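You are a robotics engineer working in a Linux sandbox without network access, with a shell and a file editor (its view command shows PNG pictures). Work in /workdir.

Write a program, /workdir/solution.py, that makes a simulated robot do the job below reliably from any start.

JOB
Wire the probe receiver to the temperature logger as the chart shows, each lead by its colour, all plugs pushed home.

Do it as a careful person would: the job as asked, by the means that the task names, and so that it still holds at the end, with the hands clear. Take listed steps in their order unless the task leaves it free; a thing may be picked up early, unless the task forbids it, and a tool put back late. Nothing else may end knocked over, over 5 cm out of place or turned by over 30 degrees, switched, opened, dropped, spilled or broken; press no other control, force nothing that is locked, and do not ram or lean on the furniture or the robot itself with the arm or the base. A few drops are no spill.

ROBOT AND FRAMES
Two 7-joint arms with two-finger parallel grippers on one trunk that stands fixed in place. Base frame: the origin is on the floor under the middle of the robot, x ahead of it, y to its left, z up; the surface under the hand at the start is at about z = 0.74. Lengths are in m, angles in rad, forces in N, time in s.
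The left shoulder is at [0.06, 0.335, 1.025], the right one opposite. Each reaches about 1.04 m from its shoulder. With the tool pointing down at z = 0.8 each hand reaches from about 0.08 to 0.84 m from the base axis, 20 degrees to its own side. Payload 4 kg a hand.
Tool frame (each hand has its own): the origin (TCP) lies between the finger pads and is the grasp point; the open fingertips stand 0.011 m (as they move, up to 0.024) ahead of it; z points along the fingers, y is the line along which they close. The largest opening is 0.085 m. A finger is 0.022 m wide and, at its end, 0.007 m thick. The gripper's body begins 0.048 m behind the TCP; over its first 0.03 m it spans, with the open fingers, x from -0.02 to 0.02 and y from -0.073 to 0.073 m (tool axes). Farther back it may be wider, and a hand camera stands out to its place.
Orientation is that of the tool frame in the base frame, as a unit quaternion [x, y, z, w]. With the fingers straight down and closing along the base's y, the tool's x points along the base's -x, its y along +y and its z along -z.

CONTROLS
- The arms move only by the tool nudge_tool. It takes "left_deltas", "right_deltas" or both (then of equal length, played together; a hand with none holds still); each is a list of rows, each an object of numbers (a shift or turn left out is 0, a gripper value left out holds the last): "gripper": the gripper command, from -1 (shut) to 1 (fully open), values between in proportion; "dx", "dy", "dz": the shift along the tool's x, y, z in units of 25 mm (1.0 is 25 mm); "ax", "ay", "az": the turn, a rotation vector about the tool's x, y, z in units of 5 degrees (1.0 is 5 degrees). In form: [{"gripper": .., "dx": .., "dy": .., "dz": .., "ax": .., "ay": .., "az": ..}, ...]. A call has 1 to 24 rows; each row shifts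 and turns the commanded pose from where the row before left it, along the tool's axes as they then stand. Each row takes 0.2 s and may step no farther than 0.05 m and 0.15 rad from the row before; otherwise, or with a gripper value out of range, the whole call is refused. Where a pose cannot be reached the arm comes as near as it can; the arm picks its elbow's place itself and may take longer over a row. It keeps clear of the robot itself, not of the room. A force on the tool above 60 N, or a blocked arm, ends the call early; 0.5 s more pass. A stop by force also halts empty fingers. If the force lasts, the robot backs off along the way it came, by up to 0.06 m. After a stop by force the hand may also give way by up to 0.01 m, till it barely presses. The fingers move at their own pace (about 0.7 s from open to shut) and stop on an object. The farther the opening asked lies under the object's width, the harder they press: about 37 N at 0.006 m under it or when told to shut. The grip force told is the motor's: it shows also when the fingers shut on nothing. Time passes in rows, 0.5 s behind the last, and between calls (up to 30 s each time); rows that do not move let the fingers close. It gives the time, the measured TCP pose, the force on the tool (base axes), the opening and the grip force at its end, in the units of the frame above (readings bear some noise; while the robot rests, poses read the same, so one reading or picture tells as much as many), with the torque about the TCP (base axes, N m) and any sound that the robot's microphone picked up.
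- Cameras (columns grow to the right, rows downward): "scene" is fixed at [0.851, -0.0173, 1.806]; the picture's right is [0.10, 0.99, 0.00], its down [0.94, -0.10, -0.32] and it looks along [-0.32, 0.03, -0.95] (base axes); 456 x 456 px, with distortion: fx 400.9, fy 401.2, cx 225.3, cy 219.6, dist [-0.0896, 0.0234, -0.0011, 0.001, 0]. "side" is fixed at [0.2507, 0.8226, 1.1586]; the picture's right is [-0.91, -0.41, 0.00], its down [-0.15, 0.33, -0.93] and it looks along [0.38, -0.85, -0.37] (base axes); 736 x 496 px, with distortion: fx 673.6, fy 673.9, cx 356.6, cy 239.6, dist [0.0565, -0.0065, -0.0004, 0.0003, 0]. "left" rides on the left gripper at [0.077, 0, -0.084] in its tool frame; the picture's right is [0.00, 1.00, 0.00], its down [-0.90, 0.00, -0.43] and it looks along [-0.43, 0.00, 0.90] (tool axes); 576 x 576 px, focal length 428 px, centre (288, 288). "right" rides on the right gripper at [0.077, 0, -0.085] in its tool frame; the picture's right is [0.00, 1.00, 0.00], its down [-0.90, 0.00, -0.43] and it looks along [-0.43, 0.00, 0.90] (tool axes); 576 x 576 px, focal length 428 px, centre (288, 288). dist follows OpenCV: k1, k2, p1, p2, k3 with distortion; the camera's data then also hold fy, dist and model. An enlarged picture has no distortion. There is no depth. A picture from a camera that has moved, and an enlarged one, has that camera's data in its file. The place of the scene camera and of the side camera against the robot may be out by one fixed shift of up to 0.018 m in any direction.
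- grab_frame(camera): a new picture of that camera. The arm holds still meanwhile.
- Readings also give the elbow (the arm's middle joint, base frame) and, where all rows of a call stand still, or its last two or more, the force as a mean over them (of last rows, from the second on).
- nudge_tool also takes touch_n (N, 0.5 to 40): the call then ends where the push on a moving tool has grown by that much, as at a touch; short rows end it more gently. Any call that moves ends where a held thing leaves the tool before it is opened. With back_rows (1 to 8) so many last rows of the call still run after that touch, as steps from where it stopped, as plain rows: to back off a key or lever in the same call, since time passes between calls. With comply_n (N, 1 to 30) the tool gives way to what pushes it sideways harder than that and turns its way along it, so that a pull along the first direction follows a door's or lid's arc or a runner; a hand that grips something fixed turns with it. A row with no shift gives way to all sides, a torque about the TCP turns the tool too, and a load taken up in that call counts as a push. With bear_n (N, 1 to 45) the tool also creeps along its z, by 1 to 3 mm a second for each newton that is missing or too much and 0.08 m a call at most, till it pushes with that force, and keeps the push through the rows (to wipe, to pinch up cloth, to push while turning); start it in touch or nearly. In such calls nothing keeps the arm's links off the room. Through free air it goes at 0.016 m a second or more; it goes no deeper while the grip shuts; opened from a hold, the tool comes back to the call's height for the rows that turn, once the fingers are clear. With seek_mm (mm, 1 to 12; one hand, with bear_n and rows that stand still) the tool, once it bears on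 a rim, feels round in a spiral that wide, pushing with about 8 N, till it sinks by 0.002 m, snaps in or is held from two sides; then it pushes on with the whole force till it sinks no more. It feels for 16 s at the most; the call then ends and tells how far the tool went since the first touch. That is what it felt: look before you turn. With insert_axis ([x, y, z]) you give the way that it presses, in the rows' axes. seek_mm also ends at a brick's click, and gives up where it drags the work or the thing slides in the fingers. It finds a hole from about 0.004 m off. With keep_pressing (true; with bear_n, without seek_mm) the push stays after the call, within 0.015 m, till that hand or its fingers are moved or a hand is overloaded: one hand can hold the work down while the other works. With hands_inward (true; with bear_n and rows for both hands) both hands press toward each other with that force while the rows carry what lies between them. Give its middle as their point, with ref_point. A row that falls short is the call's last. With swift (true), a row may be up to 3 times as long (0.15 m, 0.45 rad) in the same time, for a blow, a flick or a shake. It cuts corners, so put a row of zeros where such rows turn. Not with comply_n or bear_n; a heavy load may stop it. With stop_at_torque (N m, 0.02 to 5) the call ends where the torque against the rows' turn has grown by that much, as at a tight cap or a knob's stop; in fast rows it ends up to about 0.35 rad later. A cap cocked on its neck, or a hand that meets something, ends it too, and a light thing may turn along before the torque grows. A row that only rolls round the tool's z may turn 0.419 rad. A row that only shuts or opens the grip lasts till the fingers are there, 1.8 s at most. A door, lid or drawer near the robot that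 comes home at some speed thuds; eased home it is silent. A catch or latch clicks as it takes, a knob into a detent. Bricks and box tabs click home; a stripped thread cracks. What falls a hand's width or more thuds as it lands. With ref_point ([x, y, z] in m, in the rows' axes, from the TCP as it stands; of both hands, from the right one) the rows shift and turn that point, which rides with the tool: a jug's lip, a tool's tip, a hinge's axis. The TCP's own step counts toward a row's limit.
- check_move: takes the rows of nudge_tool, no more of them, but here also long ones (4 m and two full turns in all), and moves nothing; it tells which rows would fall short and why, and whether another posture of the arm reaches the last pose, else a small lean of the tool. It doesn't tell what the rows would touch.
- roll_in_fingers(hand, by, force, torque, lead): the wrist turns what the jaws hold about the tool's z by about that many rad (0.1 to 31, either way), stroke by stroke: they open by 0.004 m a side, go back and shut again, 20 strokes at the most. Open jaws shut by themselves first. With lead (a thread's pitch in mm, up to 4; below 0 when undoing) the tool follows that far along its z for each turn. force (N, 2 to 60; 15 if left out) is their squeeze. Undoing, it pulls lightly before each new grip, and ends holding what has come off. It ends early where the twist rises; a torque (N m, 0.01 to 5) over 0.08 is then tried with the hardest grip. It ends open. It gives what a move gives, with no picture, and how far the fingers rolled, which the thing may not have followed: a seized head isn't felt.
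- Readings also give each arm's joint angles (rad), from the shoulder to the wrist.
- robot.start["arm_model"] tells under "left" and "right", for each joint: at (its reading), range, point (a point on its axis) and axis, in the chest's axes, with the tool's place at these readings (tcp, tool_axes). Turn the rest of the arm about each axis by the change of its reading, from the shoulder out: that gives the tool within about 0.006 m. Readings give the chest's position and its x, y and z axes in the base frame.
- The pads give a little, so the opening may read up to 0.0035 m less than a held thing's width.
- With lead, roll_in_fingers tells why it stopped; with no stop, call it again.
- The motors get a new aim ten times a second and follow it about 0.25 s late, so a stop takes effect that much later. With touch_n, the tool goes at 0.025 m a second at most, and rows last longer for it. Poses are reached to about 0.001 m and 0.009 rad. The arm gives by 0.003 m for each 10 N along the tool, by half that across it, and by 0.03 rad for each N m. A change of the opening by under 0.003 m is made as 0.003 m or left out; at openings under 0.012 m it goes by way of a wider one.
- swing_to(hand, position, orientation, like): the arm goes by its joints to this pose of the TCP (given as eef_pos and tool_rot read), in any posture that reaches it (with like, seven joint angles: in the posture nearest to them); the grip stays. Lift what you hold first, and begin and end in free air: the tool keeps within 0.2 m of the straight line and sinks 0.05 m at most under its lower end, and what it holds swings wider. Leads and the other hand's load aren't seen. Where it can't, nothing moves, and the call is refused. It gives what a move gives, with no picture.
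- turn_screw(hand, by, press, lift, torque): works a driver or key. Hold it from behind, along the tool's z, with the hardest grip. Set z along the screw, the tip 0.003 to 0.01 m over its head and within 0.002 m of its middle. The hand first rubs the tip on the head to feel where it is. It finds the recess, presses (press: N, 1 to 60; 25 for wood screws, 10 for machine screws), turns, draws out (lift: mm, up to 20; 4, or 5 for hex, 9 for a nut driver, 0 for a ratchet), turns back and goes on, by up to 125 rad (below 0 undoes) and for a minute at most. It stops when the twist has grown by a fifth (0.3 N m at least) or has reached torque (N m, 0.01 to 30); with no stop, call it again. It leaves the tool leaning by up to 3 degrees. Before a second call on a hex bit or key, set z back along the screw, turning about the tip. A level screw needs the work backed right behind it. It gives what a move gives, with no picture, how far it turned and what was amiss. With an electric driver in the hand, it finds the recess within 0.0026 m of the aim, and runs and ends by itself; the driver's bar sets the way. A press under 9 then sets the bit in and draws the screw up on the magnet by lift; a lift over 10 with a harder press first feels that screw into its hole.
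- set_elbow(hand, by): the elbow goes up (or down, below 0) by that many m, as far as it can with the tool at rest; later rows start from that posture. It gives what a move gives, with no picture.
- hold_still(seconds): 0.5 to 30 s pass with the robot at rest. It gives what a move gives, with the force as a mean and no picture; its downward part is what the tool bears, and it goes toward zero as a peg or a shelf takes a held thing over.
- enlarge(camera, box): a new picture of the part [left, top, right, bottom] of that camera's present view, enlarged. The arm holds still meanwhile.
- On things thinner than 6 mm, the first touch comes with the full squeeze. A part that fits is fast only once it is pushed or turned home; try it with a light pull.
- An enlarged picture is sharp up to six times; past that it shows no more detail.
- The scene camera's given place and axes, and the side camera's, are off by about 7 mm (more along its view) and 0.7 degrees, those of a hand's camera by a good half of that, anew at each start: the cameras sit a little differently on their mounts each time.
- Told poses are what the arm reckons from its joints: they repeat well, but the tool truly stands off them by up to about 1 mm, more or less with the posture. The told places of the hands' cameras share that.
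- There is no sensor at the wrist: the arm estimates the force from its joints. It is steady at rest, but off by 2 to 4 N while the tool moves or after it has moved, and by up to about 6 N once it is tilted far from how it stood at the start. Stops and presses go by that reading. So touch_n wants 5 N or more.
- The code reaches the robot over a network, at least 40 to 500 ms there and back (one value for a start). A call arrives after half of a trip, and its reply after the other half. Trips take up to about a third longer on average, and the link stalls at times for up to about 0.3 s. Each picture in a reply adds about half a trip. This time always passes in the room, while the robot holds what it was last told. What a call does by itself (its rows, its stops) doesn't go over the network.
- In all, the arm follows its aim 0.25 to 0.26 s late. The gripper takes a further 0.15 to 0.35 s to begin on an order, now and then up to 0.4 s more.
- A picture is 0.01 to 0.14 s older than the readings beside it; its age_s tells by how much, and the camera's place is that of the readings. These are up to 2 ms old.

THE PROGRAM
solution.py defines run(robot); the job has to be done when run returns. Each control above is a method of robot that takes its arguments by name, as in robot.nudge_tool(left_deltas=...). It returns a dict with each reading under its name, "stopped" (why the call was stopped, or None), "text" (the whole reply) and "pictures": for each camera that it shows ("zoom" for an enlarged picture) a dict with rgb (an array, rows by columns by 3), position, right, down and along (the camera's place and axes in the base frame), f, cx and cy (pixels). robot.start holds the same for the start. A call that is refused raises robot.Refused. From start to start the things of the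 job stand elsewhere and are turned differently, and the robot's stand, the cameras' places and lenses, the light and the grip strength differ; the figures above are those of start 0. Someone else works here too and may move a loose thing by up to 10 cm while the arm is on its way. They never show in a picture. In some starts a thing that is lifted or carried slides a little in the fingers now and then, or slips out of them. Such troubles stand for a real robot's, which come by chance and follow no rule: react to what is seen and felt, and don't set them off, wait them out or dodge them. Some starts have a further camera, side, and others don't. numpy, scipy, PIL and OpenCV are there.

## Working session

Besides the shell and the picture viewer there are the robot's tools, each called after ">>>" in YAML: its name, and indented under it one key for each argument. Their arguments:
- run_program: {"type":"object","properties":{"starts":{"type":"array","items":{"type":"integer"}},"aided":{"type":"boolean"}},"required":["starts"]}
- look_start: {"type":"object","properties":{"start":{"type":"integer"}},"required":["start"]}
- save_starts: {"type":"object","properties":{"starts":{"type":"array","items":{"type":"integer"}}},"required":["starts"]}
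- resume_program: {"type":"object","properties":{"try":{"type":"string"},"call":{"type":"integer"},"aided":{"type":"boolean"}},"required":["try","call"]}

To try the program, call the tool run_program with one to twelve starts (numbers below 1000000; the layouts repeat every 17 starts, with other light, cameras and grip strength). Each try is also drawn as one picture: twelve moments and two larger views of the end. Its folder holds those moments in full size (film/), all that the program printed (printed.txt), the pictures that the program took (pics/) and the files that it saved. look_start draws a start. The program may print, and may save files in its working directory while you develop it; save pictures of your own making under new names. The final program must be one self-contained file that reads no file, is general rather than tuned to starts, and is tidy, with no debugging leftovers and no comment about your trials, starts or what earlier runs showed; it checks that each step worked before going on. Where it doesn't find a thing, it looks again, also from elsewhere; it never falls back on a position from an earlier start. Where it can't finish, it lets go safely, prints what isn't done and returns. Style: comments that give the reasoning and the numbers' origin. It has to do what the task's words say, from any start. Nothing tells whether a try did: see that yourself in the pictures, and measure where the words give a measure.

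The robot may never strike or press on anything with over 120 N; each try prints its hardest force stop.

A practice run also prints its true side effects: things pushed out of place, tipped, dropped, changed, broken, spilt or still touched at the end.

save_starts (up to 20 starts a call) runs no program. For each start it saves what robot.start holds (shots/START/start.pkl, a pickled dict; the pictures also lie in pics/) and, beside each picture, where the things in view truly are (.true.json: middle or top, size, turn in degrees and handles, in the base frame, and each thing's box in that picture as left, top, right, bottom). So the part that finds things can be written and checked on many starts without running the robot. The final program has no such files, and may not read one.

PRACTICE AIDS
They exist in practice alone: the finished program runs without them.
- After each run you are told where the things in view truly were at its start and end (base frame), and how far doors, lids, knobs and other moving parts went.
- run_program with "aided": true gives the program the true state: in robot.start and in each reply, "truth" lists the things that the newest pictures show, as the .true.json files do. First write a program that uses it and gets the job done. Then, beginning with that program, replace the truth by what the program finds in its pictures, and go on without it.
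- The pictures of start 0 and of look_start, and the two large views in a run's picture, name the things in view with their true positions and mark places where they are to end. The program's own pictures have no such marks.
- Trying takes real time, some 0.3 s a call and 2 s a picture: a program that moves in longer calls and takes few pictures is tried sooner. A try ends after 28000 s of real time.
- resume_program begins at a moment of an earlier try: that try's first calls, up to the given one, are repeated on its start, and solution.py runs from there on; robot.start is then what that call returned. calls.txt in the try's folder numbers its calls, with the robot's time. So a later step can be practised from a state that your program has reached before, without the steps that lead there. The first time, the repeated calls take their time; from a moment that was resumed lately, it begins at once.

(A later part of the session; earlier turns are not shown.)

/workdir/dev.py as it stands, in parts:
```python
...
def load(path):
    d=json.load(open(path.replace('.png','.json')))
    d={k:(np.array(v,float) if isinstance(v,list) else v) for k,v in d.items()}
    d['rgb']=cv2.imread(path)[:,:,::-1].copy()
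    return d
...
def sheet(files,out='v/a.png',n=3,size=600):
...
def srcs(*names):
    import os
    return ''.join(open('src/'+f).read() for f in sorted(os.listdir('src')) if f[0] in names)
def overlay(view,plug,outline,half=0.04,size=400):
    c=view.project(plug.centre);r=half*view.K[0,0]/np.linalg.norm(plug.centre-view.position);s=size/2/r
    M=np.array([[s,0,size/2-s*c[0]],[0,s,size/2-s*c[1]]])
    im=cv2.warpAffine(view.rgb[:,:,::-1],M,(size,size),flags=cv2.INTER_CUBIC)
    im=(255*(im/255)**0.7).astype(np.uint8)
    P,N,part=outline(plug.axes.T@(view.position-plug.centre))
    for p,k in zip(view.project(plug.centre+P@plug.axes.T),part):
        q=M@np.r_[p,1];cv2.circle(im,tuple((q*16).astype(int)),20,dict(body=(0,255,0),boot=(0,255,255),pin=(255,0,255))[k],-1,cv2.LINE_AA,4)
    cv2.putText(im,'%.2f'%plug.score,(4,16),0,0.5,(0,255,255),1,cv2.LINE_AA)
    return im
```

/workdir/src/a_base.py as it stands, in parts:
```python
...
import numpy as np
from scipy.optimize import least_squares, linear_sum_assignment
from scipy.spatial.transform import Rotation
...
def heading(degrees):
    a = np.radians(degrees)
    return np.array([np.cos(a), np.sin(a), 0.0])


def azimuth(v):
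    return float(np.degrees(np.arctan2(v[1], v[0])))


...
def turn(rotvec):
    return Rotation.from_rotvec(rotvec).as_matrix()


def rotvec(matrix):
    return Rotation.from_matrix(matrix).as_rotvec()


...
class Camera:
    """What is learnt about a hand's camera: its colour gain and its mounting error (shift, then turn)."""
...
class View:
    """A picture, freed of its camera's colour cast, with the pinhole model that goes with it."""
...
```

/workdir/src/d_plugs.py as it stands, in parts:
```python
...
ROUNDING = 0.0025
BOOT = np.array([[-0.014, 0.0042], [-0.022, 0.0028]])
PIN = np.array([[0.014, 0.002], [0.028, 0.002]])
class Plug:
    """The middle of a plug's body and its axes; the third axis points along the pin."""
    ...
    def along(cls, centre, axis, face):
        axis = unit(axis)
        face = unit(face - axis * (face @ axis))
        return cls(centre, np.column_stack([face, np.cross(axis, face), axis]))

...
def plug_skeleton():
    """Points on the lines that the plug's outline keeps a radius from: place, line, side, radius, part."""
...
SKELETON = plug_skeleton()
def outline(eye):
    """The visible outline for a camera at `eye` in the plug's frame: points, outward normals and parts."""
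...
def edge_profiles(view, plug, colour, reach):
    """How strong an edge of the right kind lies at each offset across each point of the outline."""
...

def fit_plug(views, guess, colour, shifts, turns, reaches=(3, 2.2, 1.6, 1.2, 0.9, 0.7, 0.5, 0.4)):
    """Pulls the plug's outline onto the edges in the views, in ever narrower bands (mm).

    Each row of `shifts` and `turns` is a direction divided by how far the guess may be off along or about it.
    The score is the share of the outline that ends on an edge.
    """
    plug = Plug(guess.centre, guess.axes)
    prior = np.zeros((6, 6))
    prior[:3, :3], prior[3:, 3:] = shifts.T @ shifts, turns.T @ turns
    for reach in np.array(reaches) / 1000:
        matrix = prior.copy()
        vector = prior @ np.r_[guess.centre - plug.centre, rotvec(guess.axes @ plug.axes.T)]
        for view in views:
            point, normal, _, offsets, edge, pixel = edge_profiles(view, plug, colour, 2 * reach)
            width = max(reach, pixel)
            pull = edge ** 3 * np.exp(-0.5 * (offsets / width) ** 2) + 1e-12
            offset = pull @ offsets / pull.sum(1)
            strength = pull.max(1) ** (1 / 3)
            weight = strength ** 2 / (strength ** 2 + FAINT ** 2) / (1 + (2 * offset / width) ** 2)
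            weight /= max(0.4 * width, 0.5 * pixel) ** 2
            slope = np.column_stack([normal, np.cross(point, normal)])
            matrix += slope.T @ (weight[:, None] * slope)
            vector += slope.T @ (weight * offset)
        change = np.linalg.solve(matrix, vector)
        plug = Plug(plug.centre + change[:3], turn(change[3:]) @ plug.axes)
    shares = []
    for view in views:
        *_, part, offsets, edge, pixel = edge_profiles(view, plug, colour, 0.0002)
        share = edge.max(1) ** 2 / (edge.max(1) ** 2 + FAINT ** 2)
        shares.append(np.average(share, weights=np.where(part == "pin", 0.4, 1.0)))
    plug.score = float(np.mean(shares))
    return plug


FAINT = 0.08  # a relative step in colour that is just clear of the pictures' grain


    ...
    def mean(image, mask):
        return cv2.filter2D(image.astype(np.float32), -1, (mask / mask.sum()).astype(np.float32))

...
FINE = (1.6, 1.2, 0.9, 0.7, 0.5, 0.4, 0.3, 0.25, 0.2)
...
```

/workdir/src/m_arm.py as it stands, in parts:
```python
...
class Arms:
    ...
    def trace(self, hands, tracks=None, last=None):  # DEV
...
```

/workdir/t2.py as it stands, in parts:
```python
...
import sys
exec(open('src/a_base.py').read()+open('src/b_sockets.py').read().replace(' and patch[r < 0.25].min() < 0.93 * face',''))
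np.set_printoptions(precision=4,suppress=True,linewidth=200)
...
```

>>> run_program:
  starts: [0]
  aided: true

```text
start 0: the program crashed; ended at 196 s after 100 calls; force stops 0; side effects: yellow lead b is still touched; picture: runs/012_start0/film.png
truly, at the start (base frame, m): red lead middle [0.619, -0.327, 0.742]; red plug middle [0.77, -0.341, 0.747], turned -95.0 degrees; red plug middle [0.468, -0.314, 0.747], turned -95.0 degrees; orange lead middle [0.575, 0.19, 0.742]; orange plug middle [0.726, 0.196, 0.747], turned -88.0 degrees; orange plug middle [0.423, 0.183, 0.747], turned -88.0 degrees; purple lead middle [0.725, 0.249, 0.743]; purple plug middle [0.87, 0.205, 0.747], turned -108.0 degrees; purple plug middle [0.576, 0.286, 0.747], turned -102.0 degrees; blue lead middle [0.629, -0.275, 0.742]; blue plug middle [0.778, -0.302, 0.747], turned -100.0 degrees; blue plug middle [0.479, -0.248, 0.747], turned -100.0 degrees; white lead middle [0.585, 0.363, 0.742]; white plug middle [0.728, 0.413, 0.747], turned -71.0 degrees; white plug middle [0.443, 0.312, 0.747], turned -71.0 degrees; yellow lead middle [0.619, 0.237, 0.743]
truly, at the end (base frame, m): red lead middle [0.619, -0.327, 0.742]; red plug middle [0.77, -0.341, 0.747], turned -95.0 degrees; red plug middle [0.468, -0.314, 0.747], turned -95.0 degrees; orange lead middle [0.57, 0.187, 0.742]; orange plug middle [0.719, 0.195, 0.747], turned -90.0 degrees; orange plug middle [0.423, 0.183, 0.747], turned -92.0 degrees; purple lead middle [0.414, 0.003, 0.778]; purple plug middle [0.484, 0.099, 0.747], turned 35.0 degrees; purple plug middle [0.426, 0.041, 0.753], turned 33.0 degrees; blue lead middle [0.629, -0.275, 0.742]; blue plug middle [0.778, -0.302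, 0.747], turned -100.0 degrees; blue plug middle [0.479, -0.248, 0.747], turned -100.0 degrees; white lead middle [0.585, 0.364, 0.742]; white plug middle [0.728, 0.413, 0.747], turned -71.0 degrees; white plug middle [0.442, 0.312, 0.747], turned -70.0 degrees; yellow lead middle [0.394, -0.022, 0.944]
Traceback (most recent call last):
  File "solution.py", line 929, in run
    Job(robot).run()
    ~~~~~~~~~~~~~~^^
  File "solution.py", line 923, in run
    self.take_hanging(OTHER[first], colour, axes)
    ~~~~~~~~~~~~~~~~~^^^^^^^^^^^^^^^^^^^^^^^^^^^^
  File "solution.py", line 831, in take_hanging
    self.go({hand: [eye_pose(guesses[0].centre, HEADING[hand] + 20 * SIDE[hand], 30, 0.22)]})
    ~~~~~~~^^^^^^^^^^^^^^^^^^^^^^^^^^^^^^^^^^^^^^^^^^^^^^^^^^^^^^^^^^^^^^^^^^^^^^^^^^^^^^^^^^
  File "solution.py", line 740, in go
    raise Trouble("move stopped")
<run_path>.Trouble: move stopped
```

```bash
cd /workdir && ls runs/012_start0; grep -v "^   t" runs/012_start0/trace.txt | cut -c1-260; grep "^   t.*\['" runs/012_start0/trace.txt | cut -c1-520
```

```text
calls.txt
film
film.png
pics
printed.txt
solution.py
trace.txt
ROWS [(array([ 0.6596, -0.0492,  0.7817]), np.float64(0.09674699790929464)), (array([ 0.5603, -0.0595,  0.7815]), np.float64(5.858425534708921))] MOUNT [[-0.002161040684610633, 0.0003500603319410872, -0.005064445468944714, -0.006752610462353032, -0.00259881403
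{'blue': {'receiver': 3, 'logger': 2}, 'green': {'receiver': 6, 'logger': 5}, 'orange': {'receiver': 1, 'logger': 0}, 'purple': {'receiver': 2, 'logger': 4}, 'red': {'receiver': 0, 'logger': 1}, 'white': {'receiver': 4, 'logger': 3}, 'yellow': {'receiver': 5, 
===== green
LYING green [ 0.7069 -0.4381  0.7469] [ 0.9928 -0.1195 -0.0005] tilt 90.0 roll 82 score 0.97 None
LYING green [ 0.4112 -0.4037  0.7469] [-0.9943  0.1019 -0.031 ] tilt 88.2 roll 61 score 0.94 None
LYING green [ 0.8059 -0.1445  0.7468] [-0.0295 -0.9995  0.0061] tilt 90.3 roll 86 score 0.65 None
LYING green [ 0.4465 -0.3998  0.747 ] [ 0.9994  0.0324 -0.0088] tilt 89.5 roll 52 score 0.51 None
LYING green [ 0.8013 -0.1122  0.7469] [ 0.0036 -1.      0.0017] tilt 90.1 roll 87 score 0.38 None
LYING green [ 0.6715 -0.4362  0.747 ] [-0.9998 -0.0211 -0.0004] tilt 90.0 roll 25 score 0.31 None
LYING green [ 0.3469 -0.5639  0.7469] [ 0.9996  0.0271 -0.0069] tilt 89.6 roll 3 score 0.09 None
LYING green [ 0.3619 -0.5658  0.747 ] [ 0.9996  0.0292 -0.0044] tilt 89.7 roll 3 score 0.08 None
LYING green [ 0.3621 -0.5658  0.747 ] [ 0.9996  0.0292 -0.0046] tilt 89.7 roll 3 score 0.08 None
LYING green [ 0.3587 -0.559   0.747 ] [0.9517 0.3071 0.0005] tilt 90.0 roll 20 score 0.02 None
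CLOSE green [ 0.4117 -0.4037  0.7451] [-0.993   0.1151  0.0277] tilt 91.6 roll 35 score 0.79 None
GUESS green [ 0.3931 -0.0176  0.7831] [ 0.1143 -0.0662 -0.9912] tilt 7.6 roll 58 score 0.98 None
HANG green [ 0.3964 -0.0093  0.7898] [ 0.087  -0.1248 -0.9884] tilt 8.7 roll 61 score 0.78 None
   hang miss [-0.0008  0.0073  0.0037] exit [ 0.7642  0.6445 -0.0252]
BEFORE green [ 0.3964 -0.0093  0.7898] [ 0.087  -0.1248 -0.9884] tilt 8.7 roll 61 score 0.78 None
HELD left green [ 0.3977 -0.0108  0.7904] [ 0.1334 -0.057  -0.9894] tilt 8.3 roll 62 score 0.76 None
   in tool [ 0.0023 -0.0002  0.0169] angle 44.7 width 0.014
GUESS green [ 0.4256 -0.0024  0.7915] [-0.2768 -0.0972 -0.956 ] tilt 17.1 roll 69 score 0.96 None
HANG green [ 0.4238 -0.003   0.7928] [-0.2344 -0.0902 -0.9679] tilt 14.5 roll 77 score 0.87 None
   hang miss [0.0174 0.0128 0.0111] exit [-0.0054 -0.495   0.8689]
BEFORE green [ 0.4238 -0.003   0.7928] [-0.2344 -0.0902 -0.9679] tilt 14.5 roll 77 score 0.87 None
HELD right green [ 0.4252 -0.0028  0.7911] [-0.3135 -0.0631 -0.9475] tilt 18.7 roll 80 score 0.69 None
   in tool [0.0007 0.0007 0.0191] angle 45.0 width 0.014
HELD left green [ 0.6595 -0.1617  0.8899] [ 0.0099 -0.0039 -0.9999] tilt 0.6 roll 3 score 0.74 None
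   in tool [ 0.0022 -0.0008  0.0172] angle 44.7 width 0.014
HELD right green [ 0.5678 -0.1336  0.8888] [-0.0082  0.0003 -1.    ] tilt 0.5 roll 8 score 0.69 None
   in tool [0.0009 0.0008 0.0193] angle 45.3 width 0.014
   went [ -0.5  -3.3 -18.7] [-1.8512  0.1331 -0.3181]
HELD left green [ 0.6594 -0.1658  0.7951] [ 0.0194 -0.012  -0.9997] tilt 1.3 roll 3 score 0.74 None
   in tool [ 0.0018 -0.0007  0.0154] angle 46.1 width 0.014
   SEAT [  0.1288  -2.8732 -14.5661]
   went [  1.5  -0.2 -19.1] [ 0.1171 -3.3842 -0.1517]
HELD right green [ 0.5687 -0.1346  0.7946] [-0.2101 -0.0402 -0.9769] tilt 12.4 roll 6 score 0.62 None
   in tool [0.0002 0.0007 0.017 ] angle 60.9 width 0.014
   SEAT [ -5.2413  -0.6733 -14.1855]
===== yellow
LYING yellow [0.7695 0.2445 0.7466] [0.9966 0.082  0.0001] tilt 90.0 roll 5 score 0.96 None
LYING yellow [0.4697 0.2311 0.7468] [-0.9946 -0.0964 -0.0373] tilt 87.9 roll 35 score 0.95 None
LYING yellow [0.5067 0.2268 0.7469] [ 0.9887 -0.1482  0.023 ] tilt 91.3 roll 59 score 0.45 None
LYING yellow [0.4762 0.0374 0.7468] [-0.032  -0.9995 -0.0018] tilt 89.9 roll 75 score 0.35 None
LYING yellow [0.7342 0.2447 0.7469] [-0.9954  0.0953 -0.0074] tilt 89.6 roll 78 score 0.32 None
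LYING yellow [0.4487 0.5882 0.7471] [-0.5144  0.8571  0.0263] tilt 91.5 roll 46 score 0.21 None
LYING yellow [0.5065 0.5338 0.7468] [-0.5901  0.8073 -0.0066] tilt 89.6 roll 42 score 0.21 None
LYING yellow [0.4827 0.5524 0.7472] [-0.7335  0.6796  0.0071] tilt 90.4 roll 23 score 0.15 None
LYING yellow [0.3775 0.5314 0.7472] [ 0.9985 -0.0539  0.0057] tilt 90.3 roll 84 score 0.10 None
LYING yellow [0.3885 0.5323 0.747 ] [ 0.9984 -0.0567  0.0003] tilt 90.0 roll 78 score 0.10 None
CLOSE yellow [0.4701 0.2312 0.7466] [-0.9985 -0.0541  0.0027] tilt 90.2 roll 0 score 0.91 None
GUESS yellow [ 0.4089 -0.0256  0.7765] [ 0.1158  0.0772 -0.9903] tilt 8.0 roll 65 score 0.84 None
   t 134.7 left [ 0.6602 -0.1558  0.807 ]  F [0.6, 1.2, 3.1] w 0.014 q [ 0.35  1.19 -0.14  0.94 -0.86  0.87 -1.42] elb 1.182 ['the left tool went since the first touch: [-0.0007, -0.0031, -0.015]', 'heard: snap', 'stopped in row 3 (left hand): it sank and bears again, or is held from two sides; the commanded pose is now the measured one']
   t 146.9 right [ 0.5562 -0.1366  0.8061]  F [-1.6, -1.7, 1.4] w 0.014 q [ 0.29  0.83 -0.38  2.29  2.49  0.94  0.34] elb 1.3111 ['the right tool went since the first touch: [0.0012, 0.0004, -0.0114]', 'heard: snap', 'stopped in row 3 (right hand): it sank and bears again, or is held from two sides; the commanded pose is now the measured one']
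```

View /workdir/runs/012_start0/film.png

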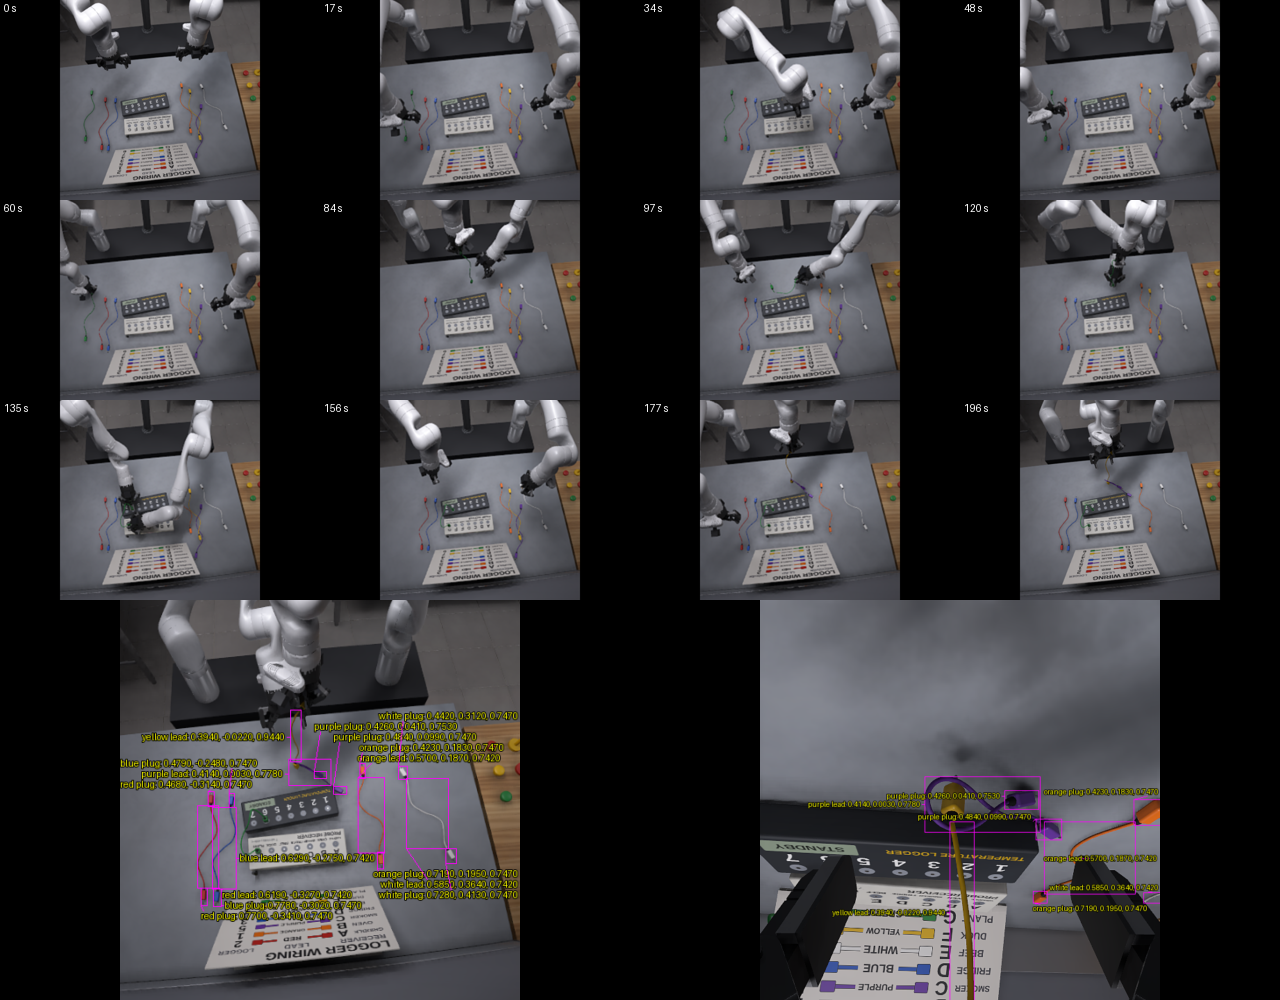

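```bash
cd /workdir && tail -14 runs/012_start0/trace.txt | cut -c1-420; ls runs/012_start0/pics/*.png | xargs -n1 basename | tr '\n' ' '; python - <<'EOF'
from dev import *
fs=sorted(glob.glob('runs/012_start0/pics/*.png'))
fs=[f for f in fs if int(f.split('/')[-1][:3])>=28]
sheet(fs[:28],n=7,size=280)
EOF
```

```text
LYING yellow [0.3885 0.5323 0.747 ] [ 0.9984 -0.0567  0.0003] tilt 90.0 roll 78 score 0.10 None
   t 164.7 left [0.4705 0.2298 0.8471] [ 0.8 -1.3  0.3] F [0.4, 0.7, 0.4] w 0.0454 q [ 0.2   0.52 -0.06  1.88  0.05  0.73 -0.38] elb 1.389 
CLOSE yellow [0.4701 0.2312 0.7466] [-0.9985 -0.0541  0.0027] tilt 90.2 roll 0 score 0.91 None
   t 166.0 left [0.4705 0.23   0.7943] [ 0.4 -1.2  0.3] F [0.1, 0.5, 0.2] w 0.0284 q [ 0.19  0.63 -0.06  1.92  0.07  0.59 -0.36] elb 1.365 
   t 167.7 left [0.4707 0.2307 0.7688] [ 0.6 -0.5 -0.2] F [-0.5, 1.0, -0.2] w 0.0284 q [ 0.2   0.69 -0.05  1.93  0.07  0.52 -0.36] elb 1.35 
   t 169.1 left [0.4707 0.2306 0.7691]  F [-0.5, 0.8, 0.0] w 0.014 q [ 0.2   0.69 -0.06  1.93  0.07  0.52 -0.36] elb 1.3508 
   t 172.7 left [0.4699 0.2296 1.1074] [-0.2 -1.6 -0.4] F [0.1, 0.8, 0.0] w 0.014 q [ 0.18  0.26 -0.08  1.35  0.02  1.53 -0.31] elb 1.4311 
   t 176.9 left [0.3612 0.0085 1.1064] [-0.5 -3.1 -1.4] F [0.6, 0.7, -0.8] w 0.014 q [ 0.58  0.33 -0.36  1.29  0.12  1.55 -0.22] elb 1.424 
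   t 178.5 left [0.3628 0.0126 1.0374] [ 1.1  1.  -0.4] F [0.3, -0.4, -0.3] w 0.014 q [ 0.55  0.35 -0.36  1.49  0.12  1.32 -0.22] elb 1.421 
   t 180.1 left [0.3624 0.0121 1.0581] [0.7 0.5 0.3] F [0.4, 0.3, -0.9] w 0.014 q [ 0.56  0.34 -0.36  1.44  0.12  1.39 -0.22] elb 1.423 
   t 185.4 left [0.3623 0.0121 1.094 ] [0.6 0.5 1.2] F [0.4, -0.3, 0.1] w 0.014 q [ 0.56  0.32 -0.36  1.34  0.11  1.5  -0.21] elb 1.4239 
   t 193.9 right [ 0.3165 -0.0501  0.8811] [ 0.2  0.4 -0.7] F [-0.3, -1.0, -0.3] w 0.085 q [-1.23 -0.48 -1.99  2.38 -1.12  0.18 -2.63] elb 1.3961 
GUESS yellow [ 0.4089 -0.0256  0.7765] [ 0.1158  0.0772 -0.9903] tilt 8.0 roll 65 score 0.84 None
   t 195.5 right [ 0.3206 -0.0411  0.879 ] [-20.1 -40.3  12. ] F [0.4, -0.1, -0.8] w 0.085 q [-1.12 -0.66 -1.8   2.31 -1.11  0.37 -2.81] elb 1.352 ["right hand out of reach, approached as far as the arm can: row 2 (row 2: the arm would meet the robot's body; short by 0.009 m and 0.105 rad)"]
000_left.png 000_right.png 000_scene.png 000_side.png 005_left.png 006_right.png 008_left.png 011_left.png 013_left.png 017_right.png 020_right.png 022_right.png 025_right.png 027_right.png 029_right.png 034_right.png 037_zoom.png 051_left.png 052_zoom.png 055_zoom.png 058_zoom.png 061_zoom.png 072_right.png 073_zoom.png 076_zoom.png 079_zoom.png 082_zoom.png 086_zoom.png 087_zoom.png 089_left.png 092_zoom.png 093_right.png 096_zoom.png 101_left.png 102_right.png 105_scene.png 107_left.png 110_zoom.png 122_right.png 123_zoom.png 
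```

View /workdir/v/a.png

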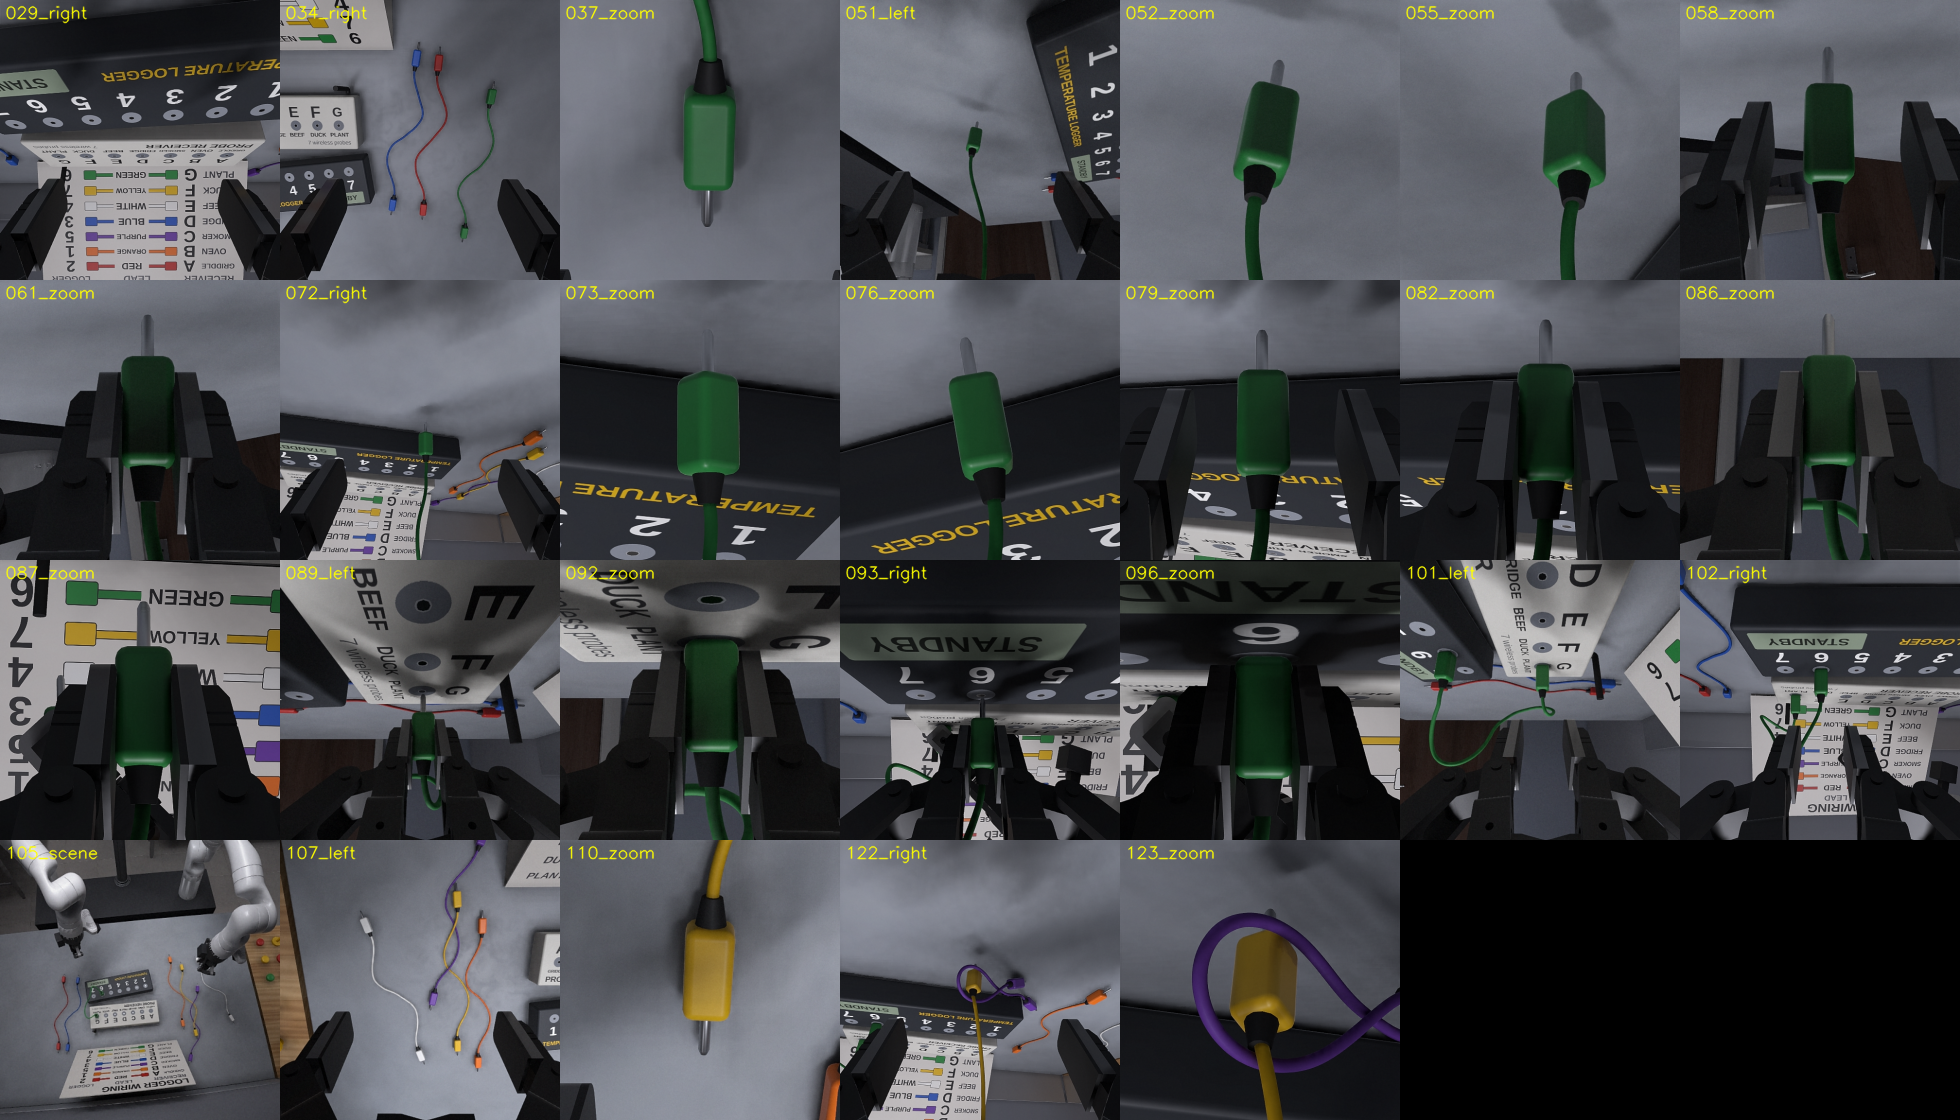

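```bash
cd /workdir && grep "^   t" runs/012_start0/trace.txt | sed -E 's/\] +(\[[^]]*\])? +F \[[^]]*\]/]/' | awk '$2>46 && $2<163' | cut -c4-130 | sort -s -k3,3
```

```text
t 51.3 left [0.6711 0.3102 1.0487] w 0.0853 q [-0.02  0.62 -0.1   1.    0.07  1.34 -0.08] elb 1.3679 
t 82.1 left [0.4309 0.062  0.8821] w 0.0853 q [ 0.2   0.57 -0.12  1.82 -0.62  0.88 -1.09] elb 1.379 
t 84.5 left [0.37   0.0491 0.8744] w 0.0853 q [ 0.2   0.38 -0.35  2.3  -1.23  0.22 -1.26] elb 1.4169 
t 87.1 left [0.4228 0.0548 0.8242] w 0.0403 q [-0.09  0.83 -0.38  1.86 -0.72  0.78 -0.6 ] elb 1.31 
t 88.9 left [ 0.4013 -0.0026  0.8041] w 0.0403 q [ 0.01  0.88 -0.43  1.88 -0.81  0.64 -0.6 ] elb 1.294 
t 90.4 left [ 0.4011 -0.0012  0.804 ] w 0.014 q [ 0.01  0.88 -0.43  1.88 -0.81  0.64 -0.6 ] elb 1.2941 
t 94.0 left [0.4001 0.0307 0.8198] w 0.014 q [-0.13  0.77 -0.58  2.16 -1.26  0.3  -0.62] elb 1.3301 
t 99.2 left [0.401  0.0345 0.9949] w 0.014 q [ 0.64  0.28  0.1   1.74 -0.3   1.   -1.97] elb 1.429 
t 99.9 left [0.4008 0.0341 0.995 ] w 0.014 q [ 0.64  0.28  0.1   1.74 -0.3   1.   -1.97] elb 1.4288 
t 101.5 left [0.4006 0.0339 1.0148] w 0.014 q [ 0.64  0.26  0.1   1.7  -0.29  1.06 -1.99] elb 1.4308 
t 106.9 left [0.4007 0.0336 1.05  ] w 0.014 q [ 0.64  0.23  0.1   1.61 -0.27  1.16 -2.02] elb 1.434 
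t 122.6 left [0.4604 0.0621 0.91  ] w 0.014 q [-0.06  0.57 -0.25  1.96 -1.01  0.78 -0.92] elb 1.3799 
t 126.5 left [ 0.6603 -0.1512  0.9037] w 0.014 q [ 0.39  1.04 -0.07  0.91 -0.8   1.   -1.6 ] elb 1.238 
t 129.8 left [ 0.6607 -0.1525  0.8257] w 0.014 q [ 0.37  1.15 -0.1   0.94 -0.83  0.89 -1.48] elb 1.1991 
t 134.7 left [ 0.6602 -0.1558  0.807 ] w 0.014 q [ 0.35  1.19 -0.14  0.94 -0.86  0.87 -1.42] elb 1.182 ['the left tool went sin
t 148.7 left [ 0.6602 -0.1558  0.8068] w 0.0256 q [ 0.35  1.19 -0.14  0.94 -0.86  0.87 -1.42] elb 1.1818 
t 151.8 left [ 0.6611 -0.1267  0.8341] w 0.0256 q [ 0.31  1.12 -0.14  1.   -0.85  0.91 -1.41] elb 1.2081 
t 152.8 left [ 0.6607 -0.0762  0.8809] w 0.0256 q [ 0.23  1.02 -0.14  1.08 -0.83  0.98 -1.39] elb 1.2471 
t 156.2 left [0.5515 0.2503 0.9992] w 0.0256 q [ 0.15  0.5   0.16  1.37 -0.26  1.32 -1.33] elb 1.3951 
t 161.6 left [0.673  0.3105 1.0467] w 0.0853 q [-0.    0.63 -0.07  0.98  0.05  1.36 -0.05] elb 1.365 
t 47.8 right [ 0.652  -0.2844  1.0458] w 0.0853 q [ 0.07  0.59  0.    1.06 -0.01  1.34  0.17] elb 1.3751 
t 48.8 right [ 0.6701 -0.3099  1.0491] w 0.0853 q [ 0.06  0.61  0.06  1.01 -0.04  1.34 -0.02] elb 1.369 
t 51.3 right [ 0.6698 -0.31    1.0492] w 0.0853 q [ 0.06  0.61  0.06  1.01 -0.04  1.34 -0.01] elb 1.37 
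t 55.4 right [ 0.4106 -0.4023  0.8474] w 0.0454 q [-0.16  0.42  0.08  2.09 -0.06  0.64  0.17] elb 1.41 
t 56.5 right [ 0.4107 -0.4017  0.795 ] w 0.0284 q [-0.16  0.54  0.06  2.13 -0.08  0.48  0.17] elb 1.385 
t 58.3 right [ 0.4107 -0.402   0.7696] w 0.0281 q [-0.18  0.61  0.05  2.15 -0.09  0.39  0.18] elb 1.37 
t 60.5 right [ 0.41   -0.4017  0.7694] w 0.014 q [-0.18  0.61  0.05  2.15 -0.09  0.39  0.18] elb 1.37 
t 64.0 right [ 0.4099 -0.4035  1.1121] w 0.014 q [-0.13  0.1   0.1   1.53 -0.02  1.51  0.11] elb 1.443 
t 69.4 right [ 0.3611 -0.071   1.1129] w 0.014 q [ 0.43  0.22 -0.36  1.41  0.08  1.52 -0.09] elb 1.436 
t 70.2 right [ 0.3587 -0.0517  1.1127] w 0.014 q [ 0.47  0.25 -0.37  1.38  0.09  1.53 -0.14] elb 1.433 
t 71.8 right [ 0.3591 -0.0517  1.0431] w 0.014 q [ 0.46  0.27 -0.37  1.57  0.1   1.31 -0.16] elb 1.431 
t 73.4 right [ 0.3588 -0.0521  1.0632] w 0.014 q [ 0.46  0.26 -0.37  1.52  0.09  1.38 -0.15] elb 1.4318 
t 78.8 right [ 0.3588 -0.052   1.0991] w 0.014 q [ 0.47  0.25 -0.37  1.42  0.09  1.49 -0.14] elb 1.4329 
t 94.0 right [ 0.3993 -0.1298  0.779 ] w 0.014 q [ 0.39  0.64 -0.2   2.02  0.24  0.5  -0.06] elb 1.363 
t 95.2 right [ 0.3988 -0.1297  0.7796] w 0.0349 q [ 0.39  0.64 -0.2   2.02  0.24  0.5  -0.06] elb 1.3641 
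t 96.8 right [ 0.3994 -0.2499  0.9102] w 0.0349 q [-0.02  0.29 -0.3   2.02  0.1   0.84  0.35] elb 1.4278 
t 112.3 right [ 0.3151 -0.0501  0.8811] w 0.0853 q [ 0.6   0.33 -0.62  2.4   1.47  0.56  1.01] elb 1.424 
t 114.7 right [0.3562 0.0228 0.8822] w 0.0853 q [ 0.84  0.63 -0.55  1.83  0.98  1.09  0.85] elb 1.3673 
t 116.6 right [0.3637 0.0286 0.8283] w 0.0407 q [ 0.85  0.77 -0.53  1.78  1.03  1.09  0.99] elb 1.3281 
t 118.4 right [0.4177 0.0006 0.8082] w 0.0407 q [ 0.74  0.8  -0.49  1.79  1.1   1.    1.04] elb 1.3201 
t 119.9 right [0.4175 0.0007 0.8082] w 0.014 q [ 0.74  0.8  -0.49  1.8   1.1   1.    1.04] elb 1.3201 
t 122.6 right [ 0.3791 -0.0603  0.9098] w 0.014 q [ 0.82  0.4  -0.45  2.38  1.63  0.85  0.6 ] elb 1.414 
t 126.5 right [ 0.555  -0.1357  0.9032] w 0.014 q [ 0.34  0.47 -0.27  2.21  2.13  0.5   0.69] elb 1.4001 
t 129.8 right [ 0.555  -0.1366  0.8253] w 0.014 q [ 0.28  0.72 -0.36  2.26  2.41  0.76  0.43] elb 1.3421 
t 146.9 right [ 0.5562 -0.1366  0.8061] w 0.014 q [ 0.29  0.83 -0.38  2.29  2.49  0.94  0.34] elb 1.3111 ['the right tool went 
t 149.9 right [ 0.5572 -0.1369  0.8062] w 0.0256 q [ 0.29  0.83 -0.38  2.29  2.49  0.94  0.35] elb 1.311 
t 151.8 right [ 0.5272 -0.1387  0.8312] w 0.0256 q [ 0.31  0.74 -0.4   2.37  2.42  0.95  0.34] elb 1.337 
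t 152.8 right [ 0.4739 -0.1448  0.8777] w 0.0256 q [ 0.37  0.56 -0.46  2.49  2.27  0.91  0.35] elb 1.3841 
t 156.2 right [ 0.4507 -0.1991  0.9994] w 0.0256 q [ 0.03  0.36 -0.58  1.65  0.38  1.25  1.2 ] elb 1.4191 
t 161.6 right [ 0.6715 -0.309   1.0468] w 0.085 q [-0.02  0.63 -0.11  0.99  0.08  1.36 -0.08] elb 1.365 
```

```bash
cd /workdir && python - <<'EOF'
s=open('src/d_plugs.py').read()
a=s.index('def fit_plug');b=s.index('FAINT = 0.08')
s=s[:a]+'''def fit_plug(views, guess, colour, shifts, turns, reaches=(3, 2.2, 1.6, 1.2, 0.9, 0.7, 0.5, 0.4)):
    """Pulls the plug's outline onto the edges in the views, in ever narrower bands (mm).

    Each row of `shifts` and `turns` is a direction divided by how far the guess may be off along or about it.
    Each view may see the plug 0.4 mm aside, as an arm stands a little off its readings. The score is the
    share of the outline that ends on an edge.
    """
    centre, axes, slack = guess.centre, guess.axes, np.zeros((len(views), 3))
    prior = block_diag(shifts.T @ shifts, turns.T @ turns, np.eye(slack.size) / 0.0004 ** 2)
    for reach in np.array(reaches) / 1000:
        matrix = prior.copy()
        vector = prior @ np.r_[guess.centre - centre, rotvec(guess.axes @ axes.T), -slack.ravel()]
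        for k, view in enumerate(views):
            point, normal, _, offsets, edge, pixel = edge_profiles(view, Plug(centre + slack[k], axes), colour, 2 * reach)
            width = max(reach, pixel)
            pull = edge ** 3 * np.exp(-0.5 * (offsets / width) ** 2) + 1e-12
            offset = pull @ offsets / pull.sum(1)
            strength = pull.max(1) ** (1 / 3)
            weight = strength ** 2 / (strength ** 2 + FAINT ** 2) / (1 + (2 * offset / width) ** 2)
            weight /= max(0.4 * width, 0.5 * pixel) ** 2
            slope = np.column_stack([normal, np.cross(point, normal)] + [normal * (j == k) for j in range(len(views))])
            matrix += slope.T @ (weight[:, None] * slope)
            vector += slope.T @ (weight * offset)
        change = np.linalg.solve(matrix, vector)
        centre, axes, slack = centre + change[:3], turn(change[3:6]) @ axes, slack + change[6:].reshape(-1, 3)
    shares = []
    for view, aside in zip(views, slack):
        *_, part, _, edge, _ = edge_profiles(view, Plug(centre + aside, axes), colour, 0.0002)
        share = edge.max(1) ** 2 / (edge.max(1) ** 2 + FAINT ** 2)
        shares.append(np.average(share, weights=np.where(part == "pin", 0.4, 1.0)))
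    plug = Plug(centre, axes, float(np.mean(shares)))
    plug.slack = slack  # DEV
    return plug


'''+s[b:]
open('src/d_plugs.py','w').write(s)
s=open('src/a_base.py').read()
s=s.replace('from scipy.optimize','from scipy.linalg import block_diag\nfrom scipy.optimize',1)
open('src/a_base.py','w').write(s)
EOF
cat >> dev.py <<'EOF'
def cams(run,Camera):
    import re
    t=open(f'runs/{run}/trace.txt').read();m=eval(re.search(r'MOUNT (.*)',t).group(1));C={}
    for h,x in zip(('left','right'),m):
        C[h]=Camera(load(f'runs/{run}/pics/000_{h}.png'));C[h].mount=np.array(x)
    return C
EOF
sed -i 's/im=cv2.warpAffine(view.rgb\[:,:,::-1\],M,(size,size),flags=cv2.INTER_CUBIC)/im=cv2.warpAffine(np.ascontiguousarray(view.rgb[:,:,::-1]),M,(size,size),flags=cv2.INTER_CUBIC).clip(0,255)/' dev.py
cat > t5.py <<'EOF'
from dev import *
exec(srcs('a','b','d'))
C=cams('012_start0',Camera);p='runs/012_start0/pics/%03d_zoom.png'
sets=[([View(load(p%k),C['left']) for k in (52,55,58)],Plug.along([0.3964,-0.0093,0.7898],[0.087,-0.1248,-0.9884],heading(61))),
([View(load(p%k),C['right']) for k in (73,76,79)],Plug.along([0.4238,-0.003,0.7928],[-0.2344,-0.0902,-0.9679],heading(77)))]
def setd(d):
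    global BODY,ROUNDING,BOOT,PIN,SKELETON
    d=np.array(d)/1000
    BODY=np.array([d[0],d[0],d[1]]);ROUNDING=d[2];BOOT=np.array([[-d[1],d[3]],[-d[1]-.008,d[4]]]);PIN=np.array([[d[1],d[5]],[d[6],d[5]]]);SKELETON=plug_skeleton()
d=np.array([7,14,2.5,4.2,2.8,1.7,28.])
I=np.eye(3)
for it in range(5):
    setd(d);obs=[];fits=[]
    for i,(vs,g) in enumerate(sets):
        r=fit_plug(vs,g,'green',I/.02,I/.3,FINE);fits.append(r)
        for j,v in enumerate(vs):
            pl=Plug(r.centre+r.slack[j],r.axes);eye=pl.axes.T@(v.position-pl.centre)
            pt,n,part,off,e,px=edge_profiles(v,pl,'green',0.0007)
            w=e**4;o=w@off/w.sum(1);ok=e.max(1)>0.12
            P0=outline(eye)[0];N0=outline(eye)[1];J=[]
            for k in range(7):
                dd=d.copy();dd[k]+=1e-4;setd(dd);J.append(((outline(eye)[0]-P0)*N0).sum(1)/1e-7);setd(d)
            A=np.zeros((len(o),7+12+18));A[:,:7]=np.array(J).T;A[:,7+6*i:13+6*i]=np.c_[n,np.cross(pt,n)];A[:,19+9*i+3*j:22+9*i+3*j]=n
            obs.append((A[ok],o[ok],part[ok]))
    A=np.vstack([o[0] for o in obs]);b=np.concatenate([o[1] for o in obs])
    Pm=np.zeros((18,37));Pm[:,19:]=np.eye(18)*0.05/0.4;sl=-np.concatenate([f.slack.ravel() for f in fits])*0.05/0.4
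    w=1/np.sqrt(1+(b/1e-4)**2)
    x=np.linalg.lstsq(np.vstack([A*w[:,None],Pm]),np.r_[b*w,sl],rcond=None)[0]
    d+=x[:7]*1000
    print(d,'rms',b.std()*1000,np.median(abs(b))*1000,[(f.centre,f.axis,round(azimuth(f.axes[:,0])%90),round(f.score,2)) for f in fits])
print([f.slack*1000 for f in fits])
setd(d)
ims=[]
for (vs,g),f in zip(sets,fits):
    ims+=[overlay(v,Plug(f.centre+s,f.axes,f.score),outline,0.032,560) for v,s in zip(vs,f.slack)]
sheet(ims,n=3,size=560)
EOF
python t5.py
```

```text
[ 6.9301 13.9167  2.8033  4.4076  3.0611  1.7524 28.3825] rms 0.22075771575535058 0.0939479056957922 [(array([ 0.3961, -0.0101,  0.7895]), array([ 0.0812, -0.1314, -0.988 ]), 57, 0.86), (array([ 0.4254, -0.0032,  0.7914]), array([-0.2676, -0.0851, -0.9598]), 76, 0.89)]
[ 6.8906 13.9161  2.7959  4.4309  3.0274  1.7497 28.422 ] rms 0.14774077347224918 0.047492022882660474 [(array([ 0.3963, -0.0089,  0.7901]), array([ 0.0868, -0.1174, -0.9893]), 56, 0.89), (array([ 0.4236, -0.0032,  0.7926]), array([-0.2563, -0.088 , -0.9626]), 74, 0.94)]
[ 6.8749 13.9214  2.7921  4.4339  3.0104  1.7489 28.442 ] rms 0.14216360469553688 0.04674516116841553 [(array([ 0.3963, -0.0087,  0.7903]), array([ 0.0865, -0.1177, -0.9893]), 56, 0.89), (array([ 0.4235, -0.0032,  0.7926]), array([-0.2552, -0.0885, -0.9628]), 74, 0.93)]
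[ 6.8686 13.9259  2.7931  4.4341  3.003   1.7485 28.452 ] rms 0.1406423678338373 0.0454092577125981 [(array([ 0.3963, -0.0086,  0.7903]), array([ 0.0863, -0.1181, -0.9892]), 56, 0.9), (array([ 0.4235, -0.0032,  0.7926]), array([-0.2548, -0.0887, -0.9629]), 74, 0.94)]
[ 6.8662 13.9277  2.7944  4.434   3.0005  1.7482 28.4549] rms 0.14026261180143 0.04300007649654023 [(array([ 0.3963, -0.0086,  0.7903]), array([ 0.0862, -0.1182, -0.9892]), 56, 0.9), (array([ 0.4235, -0.0032,  0.7926]), array([-0.2547, -0.0888, -0.9629]), 74, 0.94)]
[array([[ 0.2149,  0.151 , -0.2302],
       [-0.3453, -0.2752,  0.0003],
       [ 0.1304,  0.1245,  0.2301]]), array([[ 0.1185,  0.1919,  0.2166],
       [ 0.1171,  0.003 ,  0.1288],
       [-0.2357, -0.195 , -0.3456]])]/workdir/t5.py:19: RuntimeWarning: invalid value encountered in divide
  w=e**4;o=w@off/w.sum(1);ok=e.max(1)>0.12
```

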